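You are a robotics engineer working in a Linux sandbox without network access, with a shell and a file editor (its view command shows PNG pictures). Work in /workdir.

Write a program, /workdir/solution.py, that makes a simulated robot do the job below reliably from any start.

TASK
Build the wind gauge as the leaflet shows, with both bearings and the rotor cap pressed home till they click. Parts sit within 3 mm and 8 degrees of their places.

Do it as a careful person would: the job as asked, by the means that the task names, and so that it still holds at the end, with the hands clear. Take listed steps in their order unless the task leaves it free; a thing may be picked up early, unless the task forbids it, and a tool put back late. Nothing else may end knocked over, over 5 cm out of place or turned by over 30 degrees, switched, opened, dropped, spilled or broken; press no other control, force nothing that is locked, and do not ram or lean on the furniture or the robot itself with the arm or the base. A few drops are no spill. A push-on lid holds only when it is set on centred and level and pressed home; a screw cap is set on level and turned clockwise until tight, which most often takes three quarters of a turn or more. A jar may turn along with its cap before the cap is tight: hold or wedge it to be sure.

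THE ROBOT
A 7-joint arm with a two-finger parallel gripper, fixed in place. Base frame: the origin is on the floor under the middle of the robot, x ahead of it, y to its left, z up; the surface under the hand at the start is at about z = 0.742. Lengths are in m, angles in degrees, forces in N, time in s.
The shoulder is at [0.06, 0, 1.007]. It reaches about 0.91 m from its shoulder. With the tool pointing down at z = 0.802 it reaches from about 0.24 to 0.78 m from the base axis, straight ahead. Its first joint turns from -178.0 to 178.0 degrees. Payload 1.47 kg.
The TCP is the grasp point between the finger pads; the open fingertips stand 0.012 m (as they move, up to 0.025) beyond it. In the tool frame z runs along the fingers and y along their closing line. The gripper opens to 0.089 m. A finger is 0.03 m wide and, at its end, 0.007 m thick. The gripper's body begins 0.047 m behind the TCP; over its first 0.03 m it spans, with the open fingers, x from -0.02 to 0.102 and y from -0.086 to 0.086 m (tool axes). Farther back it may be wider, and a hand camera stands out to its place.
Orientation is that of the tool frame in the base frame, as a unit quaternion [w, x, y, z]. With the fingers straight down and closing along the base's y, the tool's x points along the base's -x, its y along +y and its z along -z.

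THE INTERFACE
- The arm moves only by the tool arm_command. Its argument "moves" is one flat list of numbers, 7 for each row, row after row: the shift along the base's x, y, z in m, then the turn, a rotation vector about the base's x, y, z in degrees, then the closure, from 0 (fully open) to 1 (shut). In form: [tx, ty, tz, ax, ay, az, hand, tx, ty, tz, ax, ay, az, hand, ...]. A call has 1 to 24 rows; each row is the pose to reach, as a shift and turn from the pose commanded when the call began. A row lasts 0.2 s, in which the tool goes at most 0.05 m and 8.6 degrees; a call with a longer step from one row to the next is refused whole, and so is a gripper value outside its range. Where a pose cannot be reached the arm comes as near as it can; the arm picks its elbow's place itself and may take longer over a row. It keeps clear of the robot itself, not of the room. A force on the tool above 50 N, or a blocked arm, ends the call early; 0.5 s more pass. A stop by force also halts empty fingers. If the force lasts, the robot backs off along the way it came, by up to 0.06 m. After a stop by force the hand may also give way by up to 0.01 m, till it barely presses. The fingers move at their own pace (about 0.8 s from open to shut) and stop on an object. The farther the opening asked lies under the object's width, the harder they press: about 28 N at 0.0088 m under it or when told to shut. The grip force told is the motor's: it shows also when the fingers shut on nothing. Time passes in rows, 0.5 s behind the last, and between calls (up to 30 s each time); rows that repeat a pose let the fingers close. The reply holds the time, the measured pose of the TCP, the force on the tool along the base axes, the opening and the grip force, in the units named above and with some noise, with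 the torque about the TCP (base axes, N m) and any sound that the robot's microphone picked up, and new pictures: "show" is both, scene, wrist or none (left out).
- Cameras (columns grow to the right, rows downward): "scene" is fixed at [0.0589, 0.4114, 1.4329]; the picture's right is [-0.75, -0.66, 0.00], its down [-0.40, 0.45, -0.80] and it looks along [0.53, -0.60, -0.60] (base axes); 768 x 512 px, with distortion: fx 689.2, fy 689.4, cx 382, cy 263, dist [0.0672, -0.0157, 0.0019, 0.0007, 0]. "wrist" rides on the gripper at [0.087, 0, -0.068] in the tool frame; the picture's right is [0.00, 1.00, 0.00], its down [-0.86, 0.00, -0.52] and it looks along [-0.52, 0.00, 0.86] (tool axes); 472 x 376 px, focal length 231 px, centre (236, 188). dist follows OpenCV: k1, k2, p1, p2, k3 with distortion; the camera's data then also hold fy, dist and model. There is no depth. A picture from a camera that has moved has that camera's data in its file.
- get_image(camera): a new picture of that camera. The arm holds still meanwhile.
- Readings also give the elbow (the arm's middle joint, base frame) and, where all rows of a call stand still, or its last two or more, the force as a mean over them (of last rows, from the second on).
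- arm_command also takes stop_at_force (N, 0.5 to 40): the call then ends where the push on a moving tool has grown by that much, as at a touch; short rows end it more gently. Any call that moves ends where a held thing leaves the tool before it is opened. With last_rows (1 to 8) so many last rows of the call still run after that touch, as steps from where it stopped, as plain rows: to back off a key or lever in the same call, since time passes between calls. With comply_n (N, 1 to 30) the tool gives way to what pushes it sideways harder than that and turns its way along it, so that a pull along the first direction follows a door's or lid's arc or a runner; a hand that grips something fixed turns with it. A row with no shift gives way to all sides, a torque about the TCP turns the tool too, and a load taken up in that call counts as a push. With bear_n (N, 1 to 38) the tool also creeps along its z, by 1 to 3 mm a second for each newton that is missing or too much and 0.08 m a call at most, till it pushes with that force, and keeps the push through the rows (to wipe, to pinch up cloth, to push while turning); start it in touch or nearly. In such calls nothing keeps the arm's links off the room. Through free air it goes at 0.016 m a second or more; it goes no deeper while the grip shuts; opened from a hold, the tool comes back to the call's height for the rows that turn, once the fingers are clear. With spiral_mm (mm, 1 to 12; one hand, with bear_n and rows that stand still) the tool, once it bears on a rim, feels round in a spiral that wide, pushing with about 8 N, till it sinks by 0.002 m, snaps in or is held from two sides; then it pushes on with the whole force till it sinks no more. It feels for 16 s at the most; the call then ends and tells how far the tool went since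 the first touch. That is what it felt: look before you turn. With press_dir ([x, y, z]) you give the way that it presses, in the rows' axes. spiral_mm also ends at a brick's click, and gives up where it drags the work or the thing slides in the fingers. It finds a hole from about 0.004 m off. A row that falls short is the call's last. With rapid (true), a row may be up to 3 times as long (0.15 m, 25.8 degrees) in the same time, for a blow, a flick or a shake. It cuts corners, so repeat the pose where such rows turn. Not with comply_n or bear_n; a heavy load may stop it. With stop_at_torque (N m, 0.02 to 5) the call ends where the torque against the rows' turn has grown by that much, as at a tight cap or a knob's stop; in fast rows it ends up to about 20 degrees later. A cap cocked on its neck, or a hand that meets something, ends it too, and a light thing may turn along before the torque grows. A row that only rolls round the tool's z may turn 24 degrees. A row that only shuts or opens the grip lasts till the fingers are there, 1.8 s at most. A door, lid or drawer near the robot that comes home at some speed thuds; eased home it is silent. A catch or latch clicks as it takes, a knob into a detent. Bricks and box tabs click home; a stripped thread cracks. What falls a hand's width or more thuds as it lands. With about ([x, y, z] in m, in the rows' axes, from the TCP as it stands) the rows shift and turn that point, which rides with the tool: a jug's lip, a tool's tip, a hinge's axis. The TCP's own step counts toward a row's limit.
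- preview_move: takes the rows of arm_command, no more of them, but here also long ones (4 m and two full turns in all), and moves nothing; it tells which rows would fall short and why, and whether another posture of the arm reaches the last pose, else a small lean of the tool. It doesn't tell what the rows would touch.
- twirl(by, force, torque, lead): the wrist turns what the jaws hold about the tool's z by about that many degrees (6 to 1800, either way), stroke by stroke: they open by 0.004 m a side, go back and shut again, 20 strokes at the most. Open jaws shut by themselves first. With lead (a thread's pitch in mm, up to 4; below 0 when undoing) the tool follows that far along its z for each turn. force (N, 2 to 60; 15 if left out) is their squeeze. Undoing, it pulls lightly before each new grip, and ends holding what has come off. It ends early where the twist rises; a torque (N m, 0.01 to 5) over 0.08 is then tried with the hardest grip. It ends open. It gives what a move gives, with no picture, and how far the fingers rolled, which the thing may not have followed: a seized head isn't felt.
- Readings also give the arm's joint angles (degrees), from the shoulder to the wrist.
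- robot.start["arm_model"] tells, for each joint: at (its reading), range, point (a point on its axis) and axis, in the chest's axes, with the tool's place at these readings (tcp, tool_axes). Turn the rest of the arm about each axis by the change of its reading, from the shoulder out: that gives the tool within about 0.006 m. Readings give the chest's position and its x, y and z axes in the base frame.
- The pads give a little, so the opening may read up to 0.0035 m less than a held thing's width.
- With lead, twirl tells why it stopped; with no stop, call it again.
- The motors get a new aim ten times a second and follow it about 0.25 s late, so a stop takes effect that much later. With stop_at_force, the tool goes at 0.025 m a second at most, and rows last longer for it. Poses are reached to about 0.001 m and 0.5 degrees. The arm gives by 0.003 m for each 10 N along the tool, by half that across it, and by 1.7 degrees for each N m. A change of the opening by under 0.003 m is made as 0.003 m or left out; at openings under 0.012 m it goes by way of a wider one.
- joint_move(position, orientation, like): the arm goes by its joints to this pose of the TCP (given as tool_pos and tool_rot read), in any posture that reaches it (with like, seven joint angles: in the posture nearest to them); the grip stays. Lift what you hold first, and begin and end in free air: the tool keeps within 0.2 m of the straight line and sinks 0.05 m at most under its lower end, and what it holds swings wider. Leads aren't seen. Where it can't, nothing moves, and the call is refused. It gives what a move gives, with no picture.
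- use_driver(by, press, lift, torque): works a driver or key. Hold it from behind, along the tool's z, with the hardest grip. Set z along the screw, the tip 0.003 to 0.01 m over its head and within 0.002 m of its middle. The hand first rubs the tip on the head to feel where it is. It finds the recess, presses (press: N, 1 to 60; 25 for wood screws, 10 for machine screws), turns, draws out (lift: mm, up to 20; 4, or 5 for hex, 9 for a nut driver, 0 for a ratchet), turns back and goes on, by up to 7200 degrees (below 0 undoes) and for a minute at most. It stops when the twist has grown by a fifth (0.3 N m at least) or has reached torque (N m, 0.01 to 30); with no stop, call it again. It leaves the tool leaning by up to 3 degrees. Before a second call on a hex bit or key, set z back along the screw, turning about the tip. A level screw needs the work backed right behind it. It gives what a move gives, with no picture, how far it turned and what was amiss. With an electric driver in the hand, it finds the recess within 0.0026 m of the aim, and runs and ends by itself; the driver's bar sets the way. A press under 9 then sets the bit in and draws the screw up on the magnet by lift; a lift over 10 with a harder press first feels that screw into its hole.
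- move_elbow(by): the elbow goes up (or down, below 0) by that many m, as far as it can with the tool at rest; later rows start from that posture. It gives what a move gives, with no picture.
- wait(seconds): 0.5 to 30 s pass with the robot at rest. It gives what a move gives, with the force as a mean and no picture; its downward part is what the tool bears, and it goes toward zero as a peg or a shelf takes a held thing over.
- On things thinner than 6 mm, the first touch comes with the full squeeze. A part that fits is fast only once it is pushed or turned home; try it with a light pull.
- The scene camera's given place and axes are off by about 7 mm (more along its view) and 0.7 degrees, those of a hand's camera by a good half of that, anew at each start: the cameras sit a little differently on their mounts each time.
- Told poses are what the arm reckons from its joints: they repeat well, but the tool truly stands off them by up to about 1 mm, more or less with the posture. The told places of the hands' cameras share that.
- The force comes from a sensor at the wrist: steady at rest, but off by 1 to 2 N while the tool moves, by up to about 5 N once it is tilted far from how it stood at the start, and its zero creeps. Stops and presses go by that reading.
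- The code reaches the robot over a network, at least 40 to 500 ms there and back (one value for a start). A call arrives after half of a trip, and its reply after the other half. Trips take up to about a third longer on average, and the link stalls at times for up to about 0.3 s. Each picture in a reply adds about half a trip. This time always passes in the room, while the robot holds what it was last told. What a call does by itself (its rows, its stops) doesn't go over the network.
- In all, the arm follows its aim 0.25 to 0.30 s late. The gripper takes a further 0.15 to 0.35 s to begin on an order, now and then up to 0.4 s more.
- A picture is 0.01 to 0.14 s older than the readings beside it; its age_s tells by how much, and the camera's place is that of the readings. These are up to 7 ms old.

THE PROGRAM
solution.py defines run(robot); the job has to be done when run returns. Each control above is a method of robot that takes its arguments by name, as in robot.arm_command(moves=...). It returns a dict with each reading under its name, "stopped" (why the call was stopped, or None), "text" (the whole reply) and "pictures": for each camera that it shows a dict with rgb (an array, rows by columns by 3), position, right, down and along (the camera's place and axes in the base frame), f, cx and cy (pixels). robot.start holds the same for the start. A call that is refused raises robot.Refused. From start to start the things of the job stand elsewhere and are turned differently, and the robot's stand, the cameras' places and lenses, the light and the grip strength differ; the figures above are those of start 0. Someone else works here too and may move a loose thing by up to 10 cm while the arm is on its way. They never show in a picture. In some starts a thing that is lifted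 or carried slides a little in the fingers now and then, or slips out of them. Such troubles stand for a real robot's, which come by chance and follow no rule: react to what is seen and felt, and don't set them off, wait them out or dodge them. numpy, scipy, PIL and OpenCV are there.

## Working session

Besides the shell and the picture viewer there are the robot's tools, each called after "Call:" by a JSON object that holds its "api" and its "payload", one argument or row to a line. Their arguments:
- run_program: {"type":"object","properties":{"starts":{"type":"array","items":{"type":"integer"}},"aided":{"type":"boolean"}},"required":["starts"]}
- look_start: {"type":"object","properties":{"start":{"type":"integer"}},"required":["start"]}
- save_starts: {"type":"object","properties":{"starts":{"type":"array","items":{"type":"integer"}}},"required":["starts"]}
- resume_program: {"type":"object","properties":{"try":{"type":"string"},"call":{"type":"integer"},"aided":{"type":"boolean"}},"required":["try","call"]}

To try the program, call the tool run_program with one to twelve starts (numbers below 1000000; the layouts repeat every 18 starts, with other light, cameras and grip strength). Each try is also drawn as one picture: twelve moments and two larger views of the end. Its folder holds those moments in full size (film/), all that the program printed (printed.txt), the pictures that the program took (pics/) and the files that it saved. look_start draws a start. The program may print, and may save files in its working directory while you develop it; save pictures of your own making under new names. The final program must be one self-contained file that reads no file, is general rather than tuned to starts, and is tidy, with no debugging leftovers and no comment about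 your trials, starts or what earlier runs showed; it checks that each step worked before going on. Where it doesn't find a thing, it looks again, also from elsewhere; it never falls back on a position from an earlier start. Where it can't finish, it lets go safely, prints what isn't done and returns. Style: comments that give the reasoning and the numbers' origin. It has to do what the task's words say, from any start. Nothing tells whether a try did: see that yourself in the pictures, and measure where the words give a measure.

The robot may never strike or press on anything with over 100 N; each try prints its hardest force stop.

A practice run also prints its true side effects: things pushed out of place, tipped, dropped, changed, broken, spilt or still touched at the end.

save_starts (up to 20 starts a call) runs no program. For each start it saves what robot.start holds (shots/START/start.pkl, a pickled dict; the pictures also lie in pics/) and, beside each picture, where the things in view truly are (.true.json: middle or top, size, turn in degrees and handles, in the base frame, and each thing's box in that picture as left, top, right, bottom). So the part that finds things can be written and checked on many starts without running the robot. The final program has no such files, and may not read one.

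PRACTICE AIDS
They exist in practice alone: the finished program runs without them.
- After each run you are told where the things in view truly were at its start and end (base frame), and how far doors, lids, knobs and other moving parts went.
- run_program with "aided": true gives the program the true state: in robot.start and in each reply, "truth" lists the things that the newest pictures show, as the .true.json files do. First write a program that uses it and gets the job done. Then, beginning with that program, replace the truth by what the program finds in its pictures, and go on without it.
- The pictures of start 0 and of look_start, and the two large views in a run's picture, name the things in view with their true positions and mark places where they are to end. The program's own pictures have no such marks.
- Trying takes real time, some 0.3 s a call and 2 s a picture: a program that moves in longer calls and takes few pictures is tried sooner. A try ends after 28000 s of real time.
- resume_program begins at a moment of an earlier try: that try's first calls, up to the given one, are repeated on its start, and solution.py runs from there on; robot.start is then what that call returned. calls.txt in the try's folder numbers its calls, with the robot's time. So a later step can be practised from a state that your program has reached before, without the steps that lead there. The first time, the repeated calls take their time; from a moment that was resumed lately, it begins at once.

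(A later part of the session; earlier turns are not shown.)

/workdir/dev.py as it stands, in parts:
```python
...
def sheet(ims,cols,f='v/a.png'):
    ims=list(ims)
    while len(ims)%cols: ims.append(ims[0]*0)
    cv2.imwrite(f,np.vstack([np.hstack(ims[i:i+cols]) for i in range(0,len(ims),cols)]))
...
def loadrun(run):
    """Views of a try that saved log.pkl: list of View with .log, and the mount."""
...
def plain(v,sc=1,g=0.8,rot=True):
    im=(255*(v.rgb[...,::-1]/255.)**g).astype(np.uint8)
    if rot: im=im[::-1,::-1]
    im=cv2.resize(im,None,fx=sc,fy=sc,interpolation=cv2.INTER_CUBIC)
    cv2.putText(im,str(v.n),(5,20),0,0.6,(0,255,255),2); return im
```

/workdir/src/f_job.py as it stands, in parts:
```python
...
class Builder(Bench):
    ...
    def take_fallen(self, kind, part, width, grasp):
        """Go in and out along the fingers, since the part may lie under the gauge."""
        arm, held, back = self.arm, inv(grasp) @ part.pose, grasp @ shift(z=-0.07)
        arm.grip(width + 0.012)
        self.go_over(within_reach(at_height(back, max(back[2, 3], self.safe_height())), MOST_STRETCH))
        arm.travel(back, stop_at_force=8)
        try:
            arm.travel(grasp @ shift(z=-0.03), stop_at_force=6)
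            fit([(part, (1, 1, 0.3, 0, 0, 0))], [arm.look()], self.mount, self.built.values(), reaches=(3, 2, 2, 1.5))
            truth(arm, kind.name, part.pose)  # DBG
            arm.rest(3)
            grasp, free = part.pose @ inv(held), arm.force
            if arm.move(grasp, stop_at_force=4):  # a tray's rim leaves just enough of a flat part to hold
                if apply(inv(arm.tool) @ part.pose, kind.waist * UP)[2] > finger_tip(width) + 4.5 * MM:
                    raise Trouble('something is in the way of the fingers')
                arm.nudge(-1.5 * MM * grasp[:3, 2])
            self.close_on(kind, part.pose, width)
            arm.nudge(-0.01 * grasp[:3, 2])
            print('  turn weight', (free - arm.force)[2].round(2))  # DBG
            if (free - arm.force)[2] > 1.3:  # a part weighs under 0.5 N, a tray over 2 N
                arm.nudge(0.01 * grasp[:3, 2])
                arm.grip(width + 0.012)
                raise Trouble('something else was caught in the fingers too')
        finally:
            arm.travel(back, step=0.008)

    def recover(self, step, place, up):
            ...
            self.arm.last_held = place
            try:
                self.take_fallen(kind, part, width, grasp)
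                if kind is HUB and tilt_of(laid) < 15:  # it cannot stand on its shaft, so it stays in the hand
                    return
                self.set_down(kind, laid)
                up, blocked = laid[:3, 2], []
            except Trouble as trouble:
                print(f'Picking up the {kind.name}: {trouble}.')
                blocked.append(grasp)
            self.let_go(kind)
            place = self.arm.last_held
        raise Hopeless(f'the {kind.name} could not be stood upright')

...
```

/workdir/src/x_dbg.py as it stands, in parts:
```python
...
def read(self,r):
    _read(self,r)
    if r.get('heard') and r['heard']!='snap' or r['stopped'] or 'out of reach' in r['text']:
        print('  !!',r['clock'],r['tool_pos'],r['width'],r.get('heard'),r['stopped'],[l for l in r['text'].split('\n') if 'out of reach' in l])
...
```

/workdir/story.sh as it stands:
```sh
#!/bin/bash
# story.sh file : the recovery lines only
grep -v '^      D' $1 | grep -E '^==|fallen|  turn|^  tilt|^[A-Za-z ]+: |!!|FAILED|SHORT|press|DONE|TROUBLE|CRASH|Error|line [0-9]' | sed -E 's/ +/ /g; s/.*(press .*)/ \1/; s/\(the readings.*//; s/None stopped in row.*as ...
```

Call:
{"api": "run_program", "payload": {
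  "starts": [227,228,222,242],
  "aided": true
}}

```text
start 227: the program ran to its end; ended at 1647 s after 626 calls; force stops 0; side effects: none; picture: runs/028_start227/film.png
truly, at the start (base frame, m): wind gauge arm middle [0.649, -0.116, 0.78], turned -94.0 degrees; rotor hub middle [0.696, 0.252, 0.773], turned -94.0 degrees; wind scoop middle [0.723, 0.159, 0.759], turned -94.0 degrees; wind scoop middle [0.648, 0.164, 0.759], turned -94.0 degrees; wind scoop middle [0.574, 0.168, 0.759], turned -94.0 degrees; wind vane middle [0.67, -0.396, 0.766], turned -90.0 degrees; tail fin middle [0.595, -0.379, 0.773], turned -90.0 degrees; sealed bearing middle [0.525, -0.359, 0.745], turned -90.0 degrees; sealed bearing middle [0.525, -0.434, 0.745], turned -90.0 degrees; rotor cap middle [0.597, 0.258, 0.746], turned -94.0 degrees; rotor parts tray middle [0.642, 0.185, 0.751], turned -94.0 degrees
truly, at the end (base frame, m): 
                                                                                                                                                                                                                                                                                                                                                                                                                                                                                                                                                                                                                                                                                                                                                                                                                                                                                                                                                                                                                                                                                                                                                                                                                                                                                                                                                                                                                                                                         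                                                                                                                                                                                                                                                                                                                                                                                                                                                                                                                                                                                                                                                                                                                                                                                                                                                                                                                                                                                                                                                                                                                         .

start 228: the program ran to its end; ended at 826 s after 316 calls; force stops 0; side effects: none; picture: runs/028_start228/film.png
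truly, at the start (base frame, m): wind gauge arm middle [0.684, 0.003, 0.792], turned -91.0 degrees; rotor hub middle [0.714, 0.373, 0.785], turned -91.0 degrees; wind scoop middle [0.745, 0.282, 0.771], turned -91.0 degrees; wind scoop middle [0.67, 0.283, 0.771], turned -91.0 degrees; wind scoop middle [0.595, 0.284, 0.771], turned -91.0 degrees; wind vane middle [0.687, -0.279, 0.778], turned -78.0 degrees; tail fin middle [0.61, -0.277, 0.785], turned -78.0 degrees; sealed bearing middle [0.538, -0.271, 0.757], turned -78.0 degrees; sealed bearing middle [0.553, -0.345, 0.757], turned -78.0 degrees; rotor cap middle [0.614, 0.374, 0.758], turned -91.0 degrees; rotor parts tray middle [0.663, 0.304, 0.763], turned -91.0 degrees
truly, at the end (base frame, m): wind gauge arm middle [0.684, 0.003, 0.792], turned -91.0 degrees; rotor hub middle [0.714, 0.373, 0.785], turned -91.0 degrees; wind scoop middle [0.745, 0.282, 0.771], turned -91.0 degrees; wind scoop middle [0.67, 0.283, 0.771], turned -91.0 degrees; wind scoop middle [0.595, 0.284, 0.771], turned -91.0 degrees; wind vane middle [0.687, -0.279, 0.778], turned -78.0 degrees; tail fin middle [0.61, -0.277, 0.785], turned -78.0 degrees; sealed bearing middle [0.538, -0.271, 0.757], turned -78.0 degrees; sealed bearing middle [0.504, 0.006, 0.753], turned 59.0 degrees; rotor cap middle [0.614, 0.374, 0.758], turned -91.0 degrees; vane parts tray middle [0.619, -0.295, 0.763], turned -78.0 degrees
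                                                                                                                                                                                                                                                                                                                                                                                                                                                                                                                                                                                                                                                                                                                                                                                                                                                                                                                                                                                                                                                                                                                                                                                                                                                                                                                                                                                                                                                                                                                                                                                                                                                                                                                                                                                                                                                                                                                                                                                                                                                                                                                                                                                                                                                                                                                                                                                                                                                                                                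                                                                                                  .

start 222: the program ran to its end; ended at 2224 s after 940 calls; force stops 0; side effects: none; picture: runs/028_start222/film.png
truly, at the start (base frame, m): wind gauge arm middle [0.666, -0.008, 0.78], turned -89.0 degrees; rotor hub middle [0.686, 0.362, 0.773], turned -89.0 degrees; wind scoop middle [0.72, 0.272, 0.759], turned -89.0 degrees; wind scoop middle [0.645, 0.271, 0.759], turned -89.0 degrees; wind scoop middle [0.57, 0.27, 0.759], turned -89.0 degrees; wind vane middle [0.703, -0.345, 0.766], turned -97.0 degrees; tail fin middle [0.631, -0.319, 0.774], turned -97.0 degrees; sealed bearing middle [0.564, -0.29, 0.745], turned -97.0 degrees; sealed bearing middle [0.555, -0.364, 0.745], turned -97.0 degrees; rotor cap middle [0.586, 0.361, 0.746], turned -89.0 degrees; rotor parts tray middle [0.637, 0.292, 0.751], turned -89.0 degrees
truly, at the end (base frame, m): wind gauge arm middle [0.666, -0.008, 0.78], turned -89.0 degrees; rotor hub middle [0.664, 0.102, 0.84], turned -89.0 degrees; wind scoop middle [0.72, 0.272, 0.759], turned -89.0 degrees; wind scoop middle [0.57, 0.27, 0.759], turned -89.0 degrees; wind vane middle [0.703, -0.345, 0.766], turned -97.0 degrees; tail fin middle [0.631, -0.319, 0.774], turned -97.0 degrees; sealed bearing middle [0.667, -0.118, 0.828], turned 49.0 degrees
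                                                                                                                                                                                                                                                                                                                                                                                                                                                                                                                                                                                                                                                                                                                                                                                                                                                                                                                                                                                                                                                                                                                                                                                                                                                                                                                                                                                                                                                                                                                                                                                                                                                                                                                                                                                                                                                                                                                                                                                                                                                                                                                                                                                                                                                                                                                                                                                                                                                                                                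                                                                                                  .

start 242: the program ran to its end; ended at 2307 s after 1086 calls; force stops 0; side effects: none; picture: runs/028_start242/film.png
truly, at the start (base frame, m): wind gauge arm middle [0.692, 0.028, 0.778], turned -82.0 degrees; rotor hub middle [0.663, 0.398, 0.772], turned -82.0 degrees; wind scoop middle [0.708, 0.313, 0.757], turned -82.0 degrees; wind scoop middle [0.634, 0.302, 0.757], turned -82.0 degrees; wind scoop middle [0.56, 0.291, 0.757], turned -82.0 degrees; wind vane middle [0.775, -0.247, 0.764], turned -84.0 degrees; tail fin middle [0.699, -0.237, 0.772], turned -85.0 degrees; sealed bearing middle [0.628, -0.224, 0.743], turned -85.0 degrees; sealed bearing middle [0.635, -0.299, 0.743], turned -85.0 degrees; rotor cap middle [0.564, 0.383, 0.744], turned -82.0 degrees; vane parts tray middle [0.706, -0.257, 0.749], turned -85.0 degrees
truly, at the end (base frame, m): wind gauge arm middle [0.692, 0.029, 0.778], turned -81.0 degrees; rotor hub middle [0.675, 0.137, 0.839], turned -81.0 degrees; wind scoop middle [0.708, 0.313, 0.757], turned -82.0 degrees; wind scoop middle [0.634, 0.302, 0.757], turned -82.0 degrees; wind scoop middle [0.56, 0.291, 0.757], turned -82.0 degrees; wind vane middle [0.775, -0.247, 0.764], turned -84.0 degrees; sealed bearing middle [0.709, -0.08, 0.826], turned 94.0 degrees; rotor cap middle [0.675, 0.137, 0.87], turned 97.0 degrees; vane parts tray middle [0.706, -0.257, 0.749], turned -85.0 degrees
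                                                                                                                                                                                                                                                                                                                                                                                                                                                                                                                                                                                                                                                                                                                                                                                                                                                                                                                                                                                                                                                                                                                                                                                                                                                                                                                                                                                                                                                                                                                                                                                                                                                                                                                                                                                                                                                                                                                                                                                                                                                                                                                                                                                                                                                                                                                                                                                                                                                                                                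                                                                                                  .
```

```bash
cd /workdir; for s in 227 228 222 242; do echo "#### $s"; ./story.sh runs/028_start$s/printed.txt 160 | sed -E 's/ err \[[^]]*\]//; s/turn weight/w/; s/Picking up the//' | cut -c1-330; done
```

```text
#### 227
== rotor bearing 77.2|rotor bearing: SIMULATED DROP.
 f0.74, 0.29 f0.7, 0.06 T tilt 90| tilt 88 [ 0.01 -0.174 0.016]| turn 26 30 [ 23. 20. -49.] [-10. 0. 23.] 2| w 0.06
 f0.76, 0.22 T tilt 180| tilt 1 [ 0. -0.181 0.008]| press [-2. 3. 38.] ['thud'] [ 0.6 5.1 -1.9]| press [-2. 2. 37.] ['thud'] [ 1.3 3.1 -0.9]|rotor bearing: no click, so it is taken out again.
 f0.43, 0.2 f0.69, 0.28 f0.44, 0.3 f0.63, 0.35 f0.38, 0.21 f0.27, 0.26 f0.4, 0.18 f0.58, 0.21 T tilt 180| tilt 2 [-0.11 0.002 0.096]| turn 49 30 [ 0. 0. -90.] [ 0. 0. 24.] 178| w 0.96| FAILED [-0.2 -0.5 2.3]F[-0.1 -0.7 4.7]
 f0.71, 0.22 T tilt 180| tilt 1 [-0.001 -0.181 0.009]| turn 99 30 [ 66. -24. 70.] [-10. -0. 21.] 90| w 0.06| !! 1040.1 [0.4387, -0.1823, 0.7808] 0.0 None stopped in row 8: the held thing left the tool; the commanded pose is now the measured one []| bearing: the part slipped out of the fingers.
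 f0.77, 0.37| tilt 0 [ 0.058 -0.199 0.008]| turn 22 30 [ -0. 0. -20.] [-0. 0. 19.] 180| w 0.34| !! 1136.4 [0.4545, -0.141, 0.8755] 0.0 thud stopped in row 6: the held thing left the tool; the commanded pose is now the measured one []| bearing: the part slipped out of the fingers.
 f0.79, 0.29| tilt 1 [ 0.053 -0.206 0.008]| turn 34 30 [ 0. 0. -150.] [ 0. 0. 19.] 179| w 0.61| !! 1235.1 [0.4469, -0.1438, 0.8746] 0.0 thud stopped in row 9: the held thing left the tool; the commanded pose is now the measured one []| bearing: the part slipped out of the fingers.
 f0.77, 0.25 T tilt 180| tilt 1 [ 0.038 -0.199 0.009]| turn 117 30 [ 66. 24. 110.] [-10. -0. 22.] 90| !! 1312.0 [0.4647, -0.1906, 0.7707] 0.042 touch| bearing: a move was stopped: stopped in row 2: the force on the tool changed by as much as was asked; the commanded pose now lies on the row's li
 f0.78, 0.27 T tilt 180| tilt 1 [ 0.038 -0.199 0.009]| turn 154 30 [ -0. -70. -0.] [-10. 0. 22.] 89| !! 1403.5 [0.4221, -0.1412, 0.7601] 0.0424 touch| bearing: something is in the way of the fingers.
 f0.72, 0.28 T tilt 180| tilt 1 [ 0.038 -0.199 0.009]| turn 165 30 [-54. -45. -50.] [-10. 0. 22.] 91| !! 1495.3 [0.436, -0.1287, 0.7573] 0.0415 touch| w 0.2| FAILED [1.1 0.7 2.1]F[-0.2 0. 3.2]
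 f0.68, 0.2 T tilt 90| tilt 90 [-0.002 -0.179 0.017]| turn 31 30 [ 30. -2. -93.] [-10. -0. 24.] 0| w 0.44| !! 1637.6 [0.4673, -0.14, 0.8786] 0.0 thud stopped in row 13: the held thing left the tool; the commanded pose is now the measured one []| bearing: the part slipped out of the fingers.|Stopped: the bearing could not be stoo
#### 228
== rotor bearing 66.4| !! 98.7 [0.553, -0.3438, 0.8935] 0.0 thud stopped in row 2: the held thing left the tool; the commanded pose is now the measured one []|rotor bearing: the part slipped out of the fingers.
 f0.9, 0.2 T tilt 0| tilt 0 [ 0.351 -0.125 0.011]| turn 5 30 [ -0. 0. -10.] [-0. -0. 19.] 0| w 0.6
 f0.88, 0.23 T tilt 0| tilt 0 [ 0.001 -0.18 0.007]|rotor bearing: the bearing is not where it was.
 f0.78, 0.21 f0.85, 0.09 T tilt 0| tilt 0 [-0.068 -0.113 0.007]| turn 4 30 [ -0. 0. -30.] [-0. 0. 19.] 0| w 0.45| !! 429.1 [0.5725, 0.0724, 0.8425] 0.0 None stopped in row 8: the held thing left the tool; the commanded pose is now the measured one []| bearing: the part slipped out of the fingers.
 f0.83, 0.26 T tilt 0| tilt 1 [-0.067 -0.11 0.007]| turn 9 30 [-0. -0. 50.] [10. -0. 19.] 1| w 0.03
 f0.21, 0.2 f0.3, 0.24 f0.3, 0.25 f0.27, 0.26 f0.31, 0.3 f0.37, 0.3Stopped: the bearing was not found again.|Not done: rotor bearing, vane bearing, hub, cap.|DONE 826.0|
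#### 222
== rotor bearing 71.3| !! 108.5 [0.5547, -0.3641, 0.7989] 0.0 None stopped in row 6: the held thing left the tool; the commanded pose is now the measured one []|rotor bearing: the part slipped out of the fingers.
 f0.85, 0.17 T tilt 0| tilt 1 [ 0.355 -0.116 0.011]| turn 4 30 [ -0. 0. -30.] [-0. 0. 19.] 1| w -0.04
 f0.88, 0.26 T tilt 0| tilt 0 [-0. -0.18 0.007]|rotor bearing: SIMULATED DROP.
 f0.85, 0.21| tilt 1 [ 0.035 -0.159 0.007]| press [-1. 2. 36.] ['thud'] [-0.4 3.1 -2. ]| press [-2. 3. 37.] ['thud'] [-0.2 2.6 -2. ]|rotor bearing: no click, so it is taken out again.
 f0.9, 0.26 T tilt 180| tilt 0 [-0.11 0. 0.094]| turn 51 30 [-0. -0. 90.] [-0. -0. 24.] 180| w 0.46
 f0.89, 0.23 T tilt 180| tilt 0 [-0.001 -0.18 0.007]| turn 99 30 [70. -0. 90.] [-10. -0. 22.] 90| bearing: the fingers did not close on the bearing.
 f0.82, 0.24 f0.87, 0.09| tilt 0 [ 0.053 -0.095 0.008]| turn 22 30 [-0. -0. 0.] [-0. 0. 19.] 180| w 0.16
 f0.88, 0.25 T tilt 180| tilt 0 [ 0. -0.181 0.007]| turn 99 30 [70. -0. 90.] [-10. -0. 22.] 90| w 1.02
 f0.8, 0.25 T tilt 90| tilt 90 [-0. -0.18 0.016]| turn 32 30 [ 30. -0. -90.] [-10. 0. 24.] 0| w 0.16
 f0.9, 0.22 T tilt 0| tilt 0 [-0. -0.18 0.007]| press [-2. -0. 27.] ['thud', 'snap'] [ 0.1 0.3 -2.1]
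== vane bearing 1307.3|vane bearing: SIMULATED DROP.
 f0.84, 0.22 T tilt 0| tilt 0 [ 0.259 -0.105 0.011]| turn 11 30 [ -0. 0. -50.] [-10. 0. 19.] 0| w 0.48
 f0.87, 0.22 T tilt 0| tilt 0 [ 0. -0.18 0.007]| press [-1. 1. 29.] ['snap'] [-1.3 -0.2 -2.7]
== hub 1634.0
== cap 1718.5|cap: SIMULATED DROP.
 f0.07, 0.04 f0.38, 0.3 f0.49, 0.34 f0.28, 0.19 f0.46, 0.4 f0.26, 0.26 f0.23, 0.17 f0.2, 0.2 f0.28, 0.09Stopped: the cap was not found again.|Not done: cap.|DONE 2223.8|
#### 242
== rotor bearing 72.0|rotor bearing: SIMULATED DROP.
 f0.88, 0.24 T tilt 180| tilt 0 [ 0.11 -0.115 0.007]| turn 6 30 [ -0. 0. -50.] [-0. 0. 19.] 0| w 0.02
 f0.91, 0.22| tilt 0 [ 0. -0.18 0.007]| press [-2. 2. 35.] ['thud'] [-1.1 5.1 -3.1]| press [-2. 2. 35.] ['thud'] [-0.9 3.8 -2.5]|rotor bearing: no click, so it is taken out again.
 f0.95, 0.27 T tilt 180| tilt 0 [-0.11 -0. 0.095]| turn 57 30 [-0. -0. 90.] [ 5. -0. 24.] 180| w 0.38
 f0.9, 0.2| tilt 0 [ 0.001 -0.18 0.007]| turn 99 30 [70. -0. 90.] [-10. -0. 22.] 90| w -0.05
 f0.78, 0.24 T tilt 90| tilt 90 [ 0. -0.183 0.015]| turn 32 30 [ 30. 5. -80.] [-10. -0. 24.] 0| w 0.09
 f0.91, 0.19 T tilt 0| tilt 0 [ 0. -0.179 0.008]| press [-1. -2. 20.] ['thud', 'snap'] [ 0.4 0.2 -2.7]
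== vane bearing 908.8|vane bearing: SIMULATED DROP.
 f0.86, 0.21 T tilt 0| tilt 0 [ 0.24 -0.099 0.011]| turn 2 30 [ -0. 0. -20.] [-0. -0. 19.] 0| w 0.33| FAILED [-0.4 0.2 2.6]F[-1.2 -0.1 5.3]
 f0.85, 0.2 T tilt 0| tilt 0 [ 0. -0.18 0.007]| press [-1. 1. 22.] ['thud', 'snap'] [-0.2 -0. -2.4]
== hub 1231.4
== cap 1314.0|cap: SIMULATED DROP.
 f0.95, 0.18 T tilt 180| tilt 180 [-0.099 -0.093 0.008]| turn 25 30 [ -0. 0. -20.] [-0. 0. 19.] 180| w 0.18| cap: the part slipped out of the fingers.
 f0.97, 0.37 f0.96, 0.08 T tilt 0| tilt 0 [ 0.027 -0.093 0.007]| turn 16 30 [ 0. 0. -150.] [-5. 0. 19.] 0| w -0.18
 f0.97, 0.32 T tilt 0| tilt 0 [-0. -0.179 0.008]| !! 1708.5 [0.5146, 0.0006, 0.9218] 0.0 thud stopped in row 4: the held thing left the tool; the commanded pose is now the measured one []|cap: the part slipped out of the fingers.
 f0.94, 0.46 T tilt 180| tilt 179 [-0.007 -0.174 0.008]| turn 99 30 [70. -0. 90.] [-10. 0. 19.] 91| w 0.13
 f0.94, 0.28 T tilt 90| tilt 90 [-0. -0.176 0.014]| turn 32 30 [ 30. 5. -80.] [-10. 0. 24.] 0| w 0.22| !! 1925.2 [0.5217, -0.0314, 0.9252] 0.0 thud stopped in row 13: the held thing left the tool; the commanded pose is now the measured one []| cap: the part slipped out of the fingers.
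 f0.94, 0.33 T tilt 180| tilt 180 [-0.012 -0.177 0.008]| turn 104 30 [ 45. -54. 40.] [-10. 0. 19.] 90| w 0.05
 f0.94, 0.21 T tilt 90| tilt 90 [-0.001 -0.183 0.014]| turn 32 30 [ 30. 5. -80.] [-10. 0. 24.] 0| w 0.01
 f0.99, 0.39 T tilt 0| tilt 0 [-0. -0.18 0.007]| press [-2. -1. 26.] ['thud', 'thud', 'thud', 'thud', 'snap'] [-1.1 0.6 -3.5]|Stopped: END OF TEST.|DONE 2306.8|
```

```bash
cd /workdir && cat slides.py; python3 slides.py 025; python3 slides.py 019
```

```text
exec(open('dev.py').read())
for d in sorted(glob.glob(f'runs/{sys.argv[1]}_*')):
    L,m=pickle.load(open(d+'/log.pkl','rb')); prev=None
    for i,l in enumerate(L):
        if 'kind' not in l or not l['truth']: continue
        ts=[t for t in l['truth'] if t['name'].endswith(l['kind'])]
        if not ts: continue
        t=min(ts,key=lambda t:np.linalg.norm(l['tool'][:3,3]-t['centre']))
        cur=(apply(inv(l['tool']),t['centre'])*1000,t['tilt'],wrap(t['yaw']-yaw_of(l['tool']@l['held'])),l['clock'])
        if l['what']=='grip': t0=l['clock']
        elif np.linalg.norm(cur[0]-prev[0])>1.5 or abs(wrap(cur[2]-prev[2]))>2.5:
            print(d[9:],i,l['kind'],l['what'],f'{prev[3]-t0:.0f}-{cur[3]-t0:.0f}s',(cur[0]-prev[0]).round(1),'tilt',prev[1],cur[1],'dyaw',round(wrap(cur[2]-prev[2]),1))
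        prev=cur
start231 53 scoop over 0-11s [1.  1.1 1.8] tilt 0 3 dyaw -0.7
start231 62 scoop over 0-15s [1.8 0.2 0.4] tilt 0 2 dyaw 0.5
start231 81 vane over 0-9s [-0.1 -1.4  2.5] tilt 1 3 dyaw 0.1
start232 44 scoop over 0-10s [-1.1 -0.3  2.1] tilt 0 4 dyaw -1.0
start234 62 scoop over 0-13s [1.3 0.3 4.5] tilt 0 6 dyaw -0.3
start236 53 scoop over 0-9s [-1.4  0.8  0.7] tilt 0 2 dyaw -0.4
start236 71 cap over 0-8s [-0.4 -0.6  5.1] tilt 0 0 dyaw -0.6
start239 30 bearing over 0-9s [-0.7  0.3  0.6] tilt 0 1 dyaw 2.6
start239 58 scoop over 0-11s [ 0.6 -0.4  2.6] tilt 0 3 dyaw -0.3
start239 99 fin over 5-11s [0.8 0.2 3.8] tilt 1 2 dyaw -0.5
start211 53 scoop over 0-10s [-0.3  0.1  2.2] tilt 0 3 dyaw -0.3
start212 149 vane over 29-44s [-3.7  0.   1.5] tilt 2 1 dyaw -3.0
start217 62 scoop over 0-15s [-0.7 -0.1  1.8] tilt 0 1 dyaw -0.0
start217 71 cap over 0-8s [-0.3 -0.5  1.5] tilt 0 1 dyaw -2.3
start217 90 fin over 0-8s [ 0.6 -0.3  6. ] tilt 0 1 dyaw -0.8
start220 25 bearing over 0-7s [-0.6 -0.7  0.4] tilt 0 0 dyaw 2.7
start220 55 scoop over 0-10s [ 1.6 -1.3 -0.3] tilt 0 2 dyaw 0.6
start220 64 scoop over 0-13s [ 0.5 -1.4  2.3] tilt 0 4 dyaw -0.1
start220 73 cap over 0-8s [ 0.9 -0.2  4. ] tilt 0 1 dyaw -0.9
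```

```bash
cd /workdir && grep -A14 'cap: SIMULATED' runs/028_start222/printed.txt | grep 'D ' | cut -c1-80 | grep -i 'cap\|hub'; awk '$2>1308 && $2<1316' runs/028_start227/calls.txt; awk '$2>1400 && $2<1405' runs/028_start227/calls.txt; grep -m3 'mount\|  stand' runs/028_start227/printed.txt | cut -c1-250; grep -A8 'no click' runs/028_start227/printed.txt | cut -c1-300
cat > solution.py <<'EOF'
def run(robot):
    r=robot.arm_command(moves=[0,0,0,0,0,0,0.53],show='both'); print(r['text'])
EOF
cat > t2.py <<'EOF'
exec(open('trk.py').read().split("if __name")[0])
vs,m=loadrun('runs/028_start222')
sel=[v for v in vs if v.log['clock']>1740 and ('dump' in v.log['tag'] or 'fallen' in v.log['tag'])][:8]
print([(v.n,v.tool[:3,3].round(2),[t['centre'] for t in v.log['truth'] if t['name'].endswith('cap')]) for v in sel])
print([(v.n,t['centre']) for v in vs if v.log['clock']>1740 for t in v.log['truth'] if t['name'].endswith('cap')])
sheet([plain(v,.8,rot=False) for v in sel],4)
EOF
python3 t2.py
```

```text
cap: SIMULATED DROP.
      D rotor hub [0.664, 0.102, 0.84] -89.0 0
      D rotor cap [0.496, 0.602, 0.742] 179.0 180
502 1309.4 s arm_command
503 1312.0 s arm_command
504 1313.9 s arm_command
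505 1315.5 s arm_command
529 1401.1 s arm_command
530 1403.5 s arm_command
mount [ 7.9 -0.1 -1.9][ 0.   0.3 -0.6] stand [ 648.6 -115.8  733.2][  0.    0.  -93.4] [0.9  0.74 0.84 0.73 0.76 0.63 0.61]
   stand 0.76 2 [0.1 0.2]   best [-0.1 -0.2 -0.4] [ 0.5 -1.4 -0. ] 0.36  result [ 0.1  0.4 -0.3][ 3.1  1.6 -0. ] 0.11  T tilt 90 err [181.2 109.9  77.9] -0.0
   stand 0.75 1 [-0.4  0. ]   best [0.1 0.1 0.2] [0.  1.1 0. ] 0.94  T tilt 180 err [ 0.9  0.3 -0.4] -0.0
rotor bearing: no click, so it is taken out again.
  fallen [0.43, 0.2, 0.19, 0.17]  fallen [0.69, 0.28, 0.22, 0.21]  fallen [0.44, 0.3, 0.22, 0.2]  fallen [0.63, 0.35, 0.26, 0.23]  fallen [0.38, 0.21, 0.15, 0.14]  fallen [0.27, 0.26, 0.23, 0.2]  fallen [0.4, 0.18, 0.17, 0.14]  fallen [0.58, 0.21, 0.17, 0.14]  T tilt 180 err [ 0.8 -0.3 -0.3] 0.0
  tilt 2 [-0.11   0.002  0.096]
  turn 49 30 [  0.   0. -90.] [ 0.  0. 24.] 178
  T tilt 180 err [ 0.4 -0.7 -0.3] 0.0
  T tilt 180 err [ 0.1 -0.7 -0.3] 0.0
  turn weight 0.96
  FAILED  . . . . [-0.3 -0.5  2.3]F[-0.8  0.6  3.1] [-0.3 -0.5  2.3]F[-0.6  0.5  3. ] [-0.3 -0.5  2.3]F[-0.6  0.5  2.9] [-0.2 -0.5  2.3]F[-2.   1.   5.9] [-0.2 -0.5  2.3]F[-0.1 -0.7  4.7]
  fallen [0.71, 0.22, 0.21, 0.19]  T tilt 180 err [-0.6  0.3 -1. ] 0.0
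[(886, array([0.57, 0.32, 0.94]), [[0.496, 0.602, 0.742]]), (896, array([0.56, 0.26, 0.91]), [[0.496, 0.602, 0.742]]), (900, array([0.63, 0.3 , 0.91]), [[0.496, 0.602, 0.742]]), (904, array([0.59, 0.38, 0.91]), [[0.496, 0.602, 0.742]]), (908, array([0.51, 0.34, 0.91]), [[0.496, 0.602, 0.742]]), (911, array([0.59, 0.24, 1.05]), [[0.496, 0.602, 0.742]]), (914, array([ 0.63, -0.08,  1.05]), [[0.496, 0.602, 0.742]]), (916, array([ 0.5 , -0.37,  1.05]), [[0.496, 0.602, 0.742]])]
[(871, [0.586, 0.361, 0.746]), (878, [0.587, 0.361, 0.746]), (886, [0.496, 0.602, 0.742]), (891, [0.496, 0.602, 0.742]), (893, [0.496, 0.602, 0.742]), (896, [0.496, 0.602, 0.742]), (900, [0.496, 0.602, 0.742]), (904, [0.496, 0.602, 0.742]), (908, [0.496, 0.602, 0.742]), (911, [0.496, 0.602, 0.742]), (914, [0.496, 0.602, 0.742]), (916, [0.496, 0.602, 0.742]), (918, [0.496, 0.602, 0.742]), (920, [0.496, 0.602, 0.742]), (922, [0.496, 0.602, 0.742]), (924, [0.496, 0.602, 0.742]), (926, [0.496, 0.602, 0.742]), (928, [0.496, 0.602, 0.742]), (930, [0.496, 0.602, 0.742]), (935, [0.496, 0.602, 0.742]), (937, [0.496, 0.602, 0.742]), (940, [0.496, 0.602, 0.742]), (942, [0.496, 0.602, 0.742]), (944, [0.496, 0.602, 0.742]), (946, [0.496, 0.602, 0.742]), (948, [0.496, 0.602, 0.742]), (952, [0.496, 0.602, 0.742]), (956, [0.496, 0.602, 0.742]), (961, [0.496, 0.602, 0.742]), (965, [0.496, 0.602, 0.742]), (970, [0.496, 0.602, 0.742]), (974, [0.496, 0.602, 0.742]), (978, [0.496, 0.602, 0.742]), (982, [0.496, 0.602, 0.742]), (987, [0.496, 0.602, 0.742]), (991, [0.496, 0.602, 0.742]), (996, [0.496, 0.602, 0.742]), (1000, [0.496, 0.602, 0.742])]
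```

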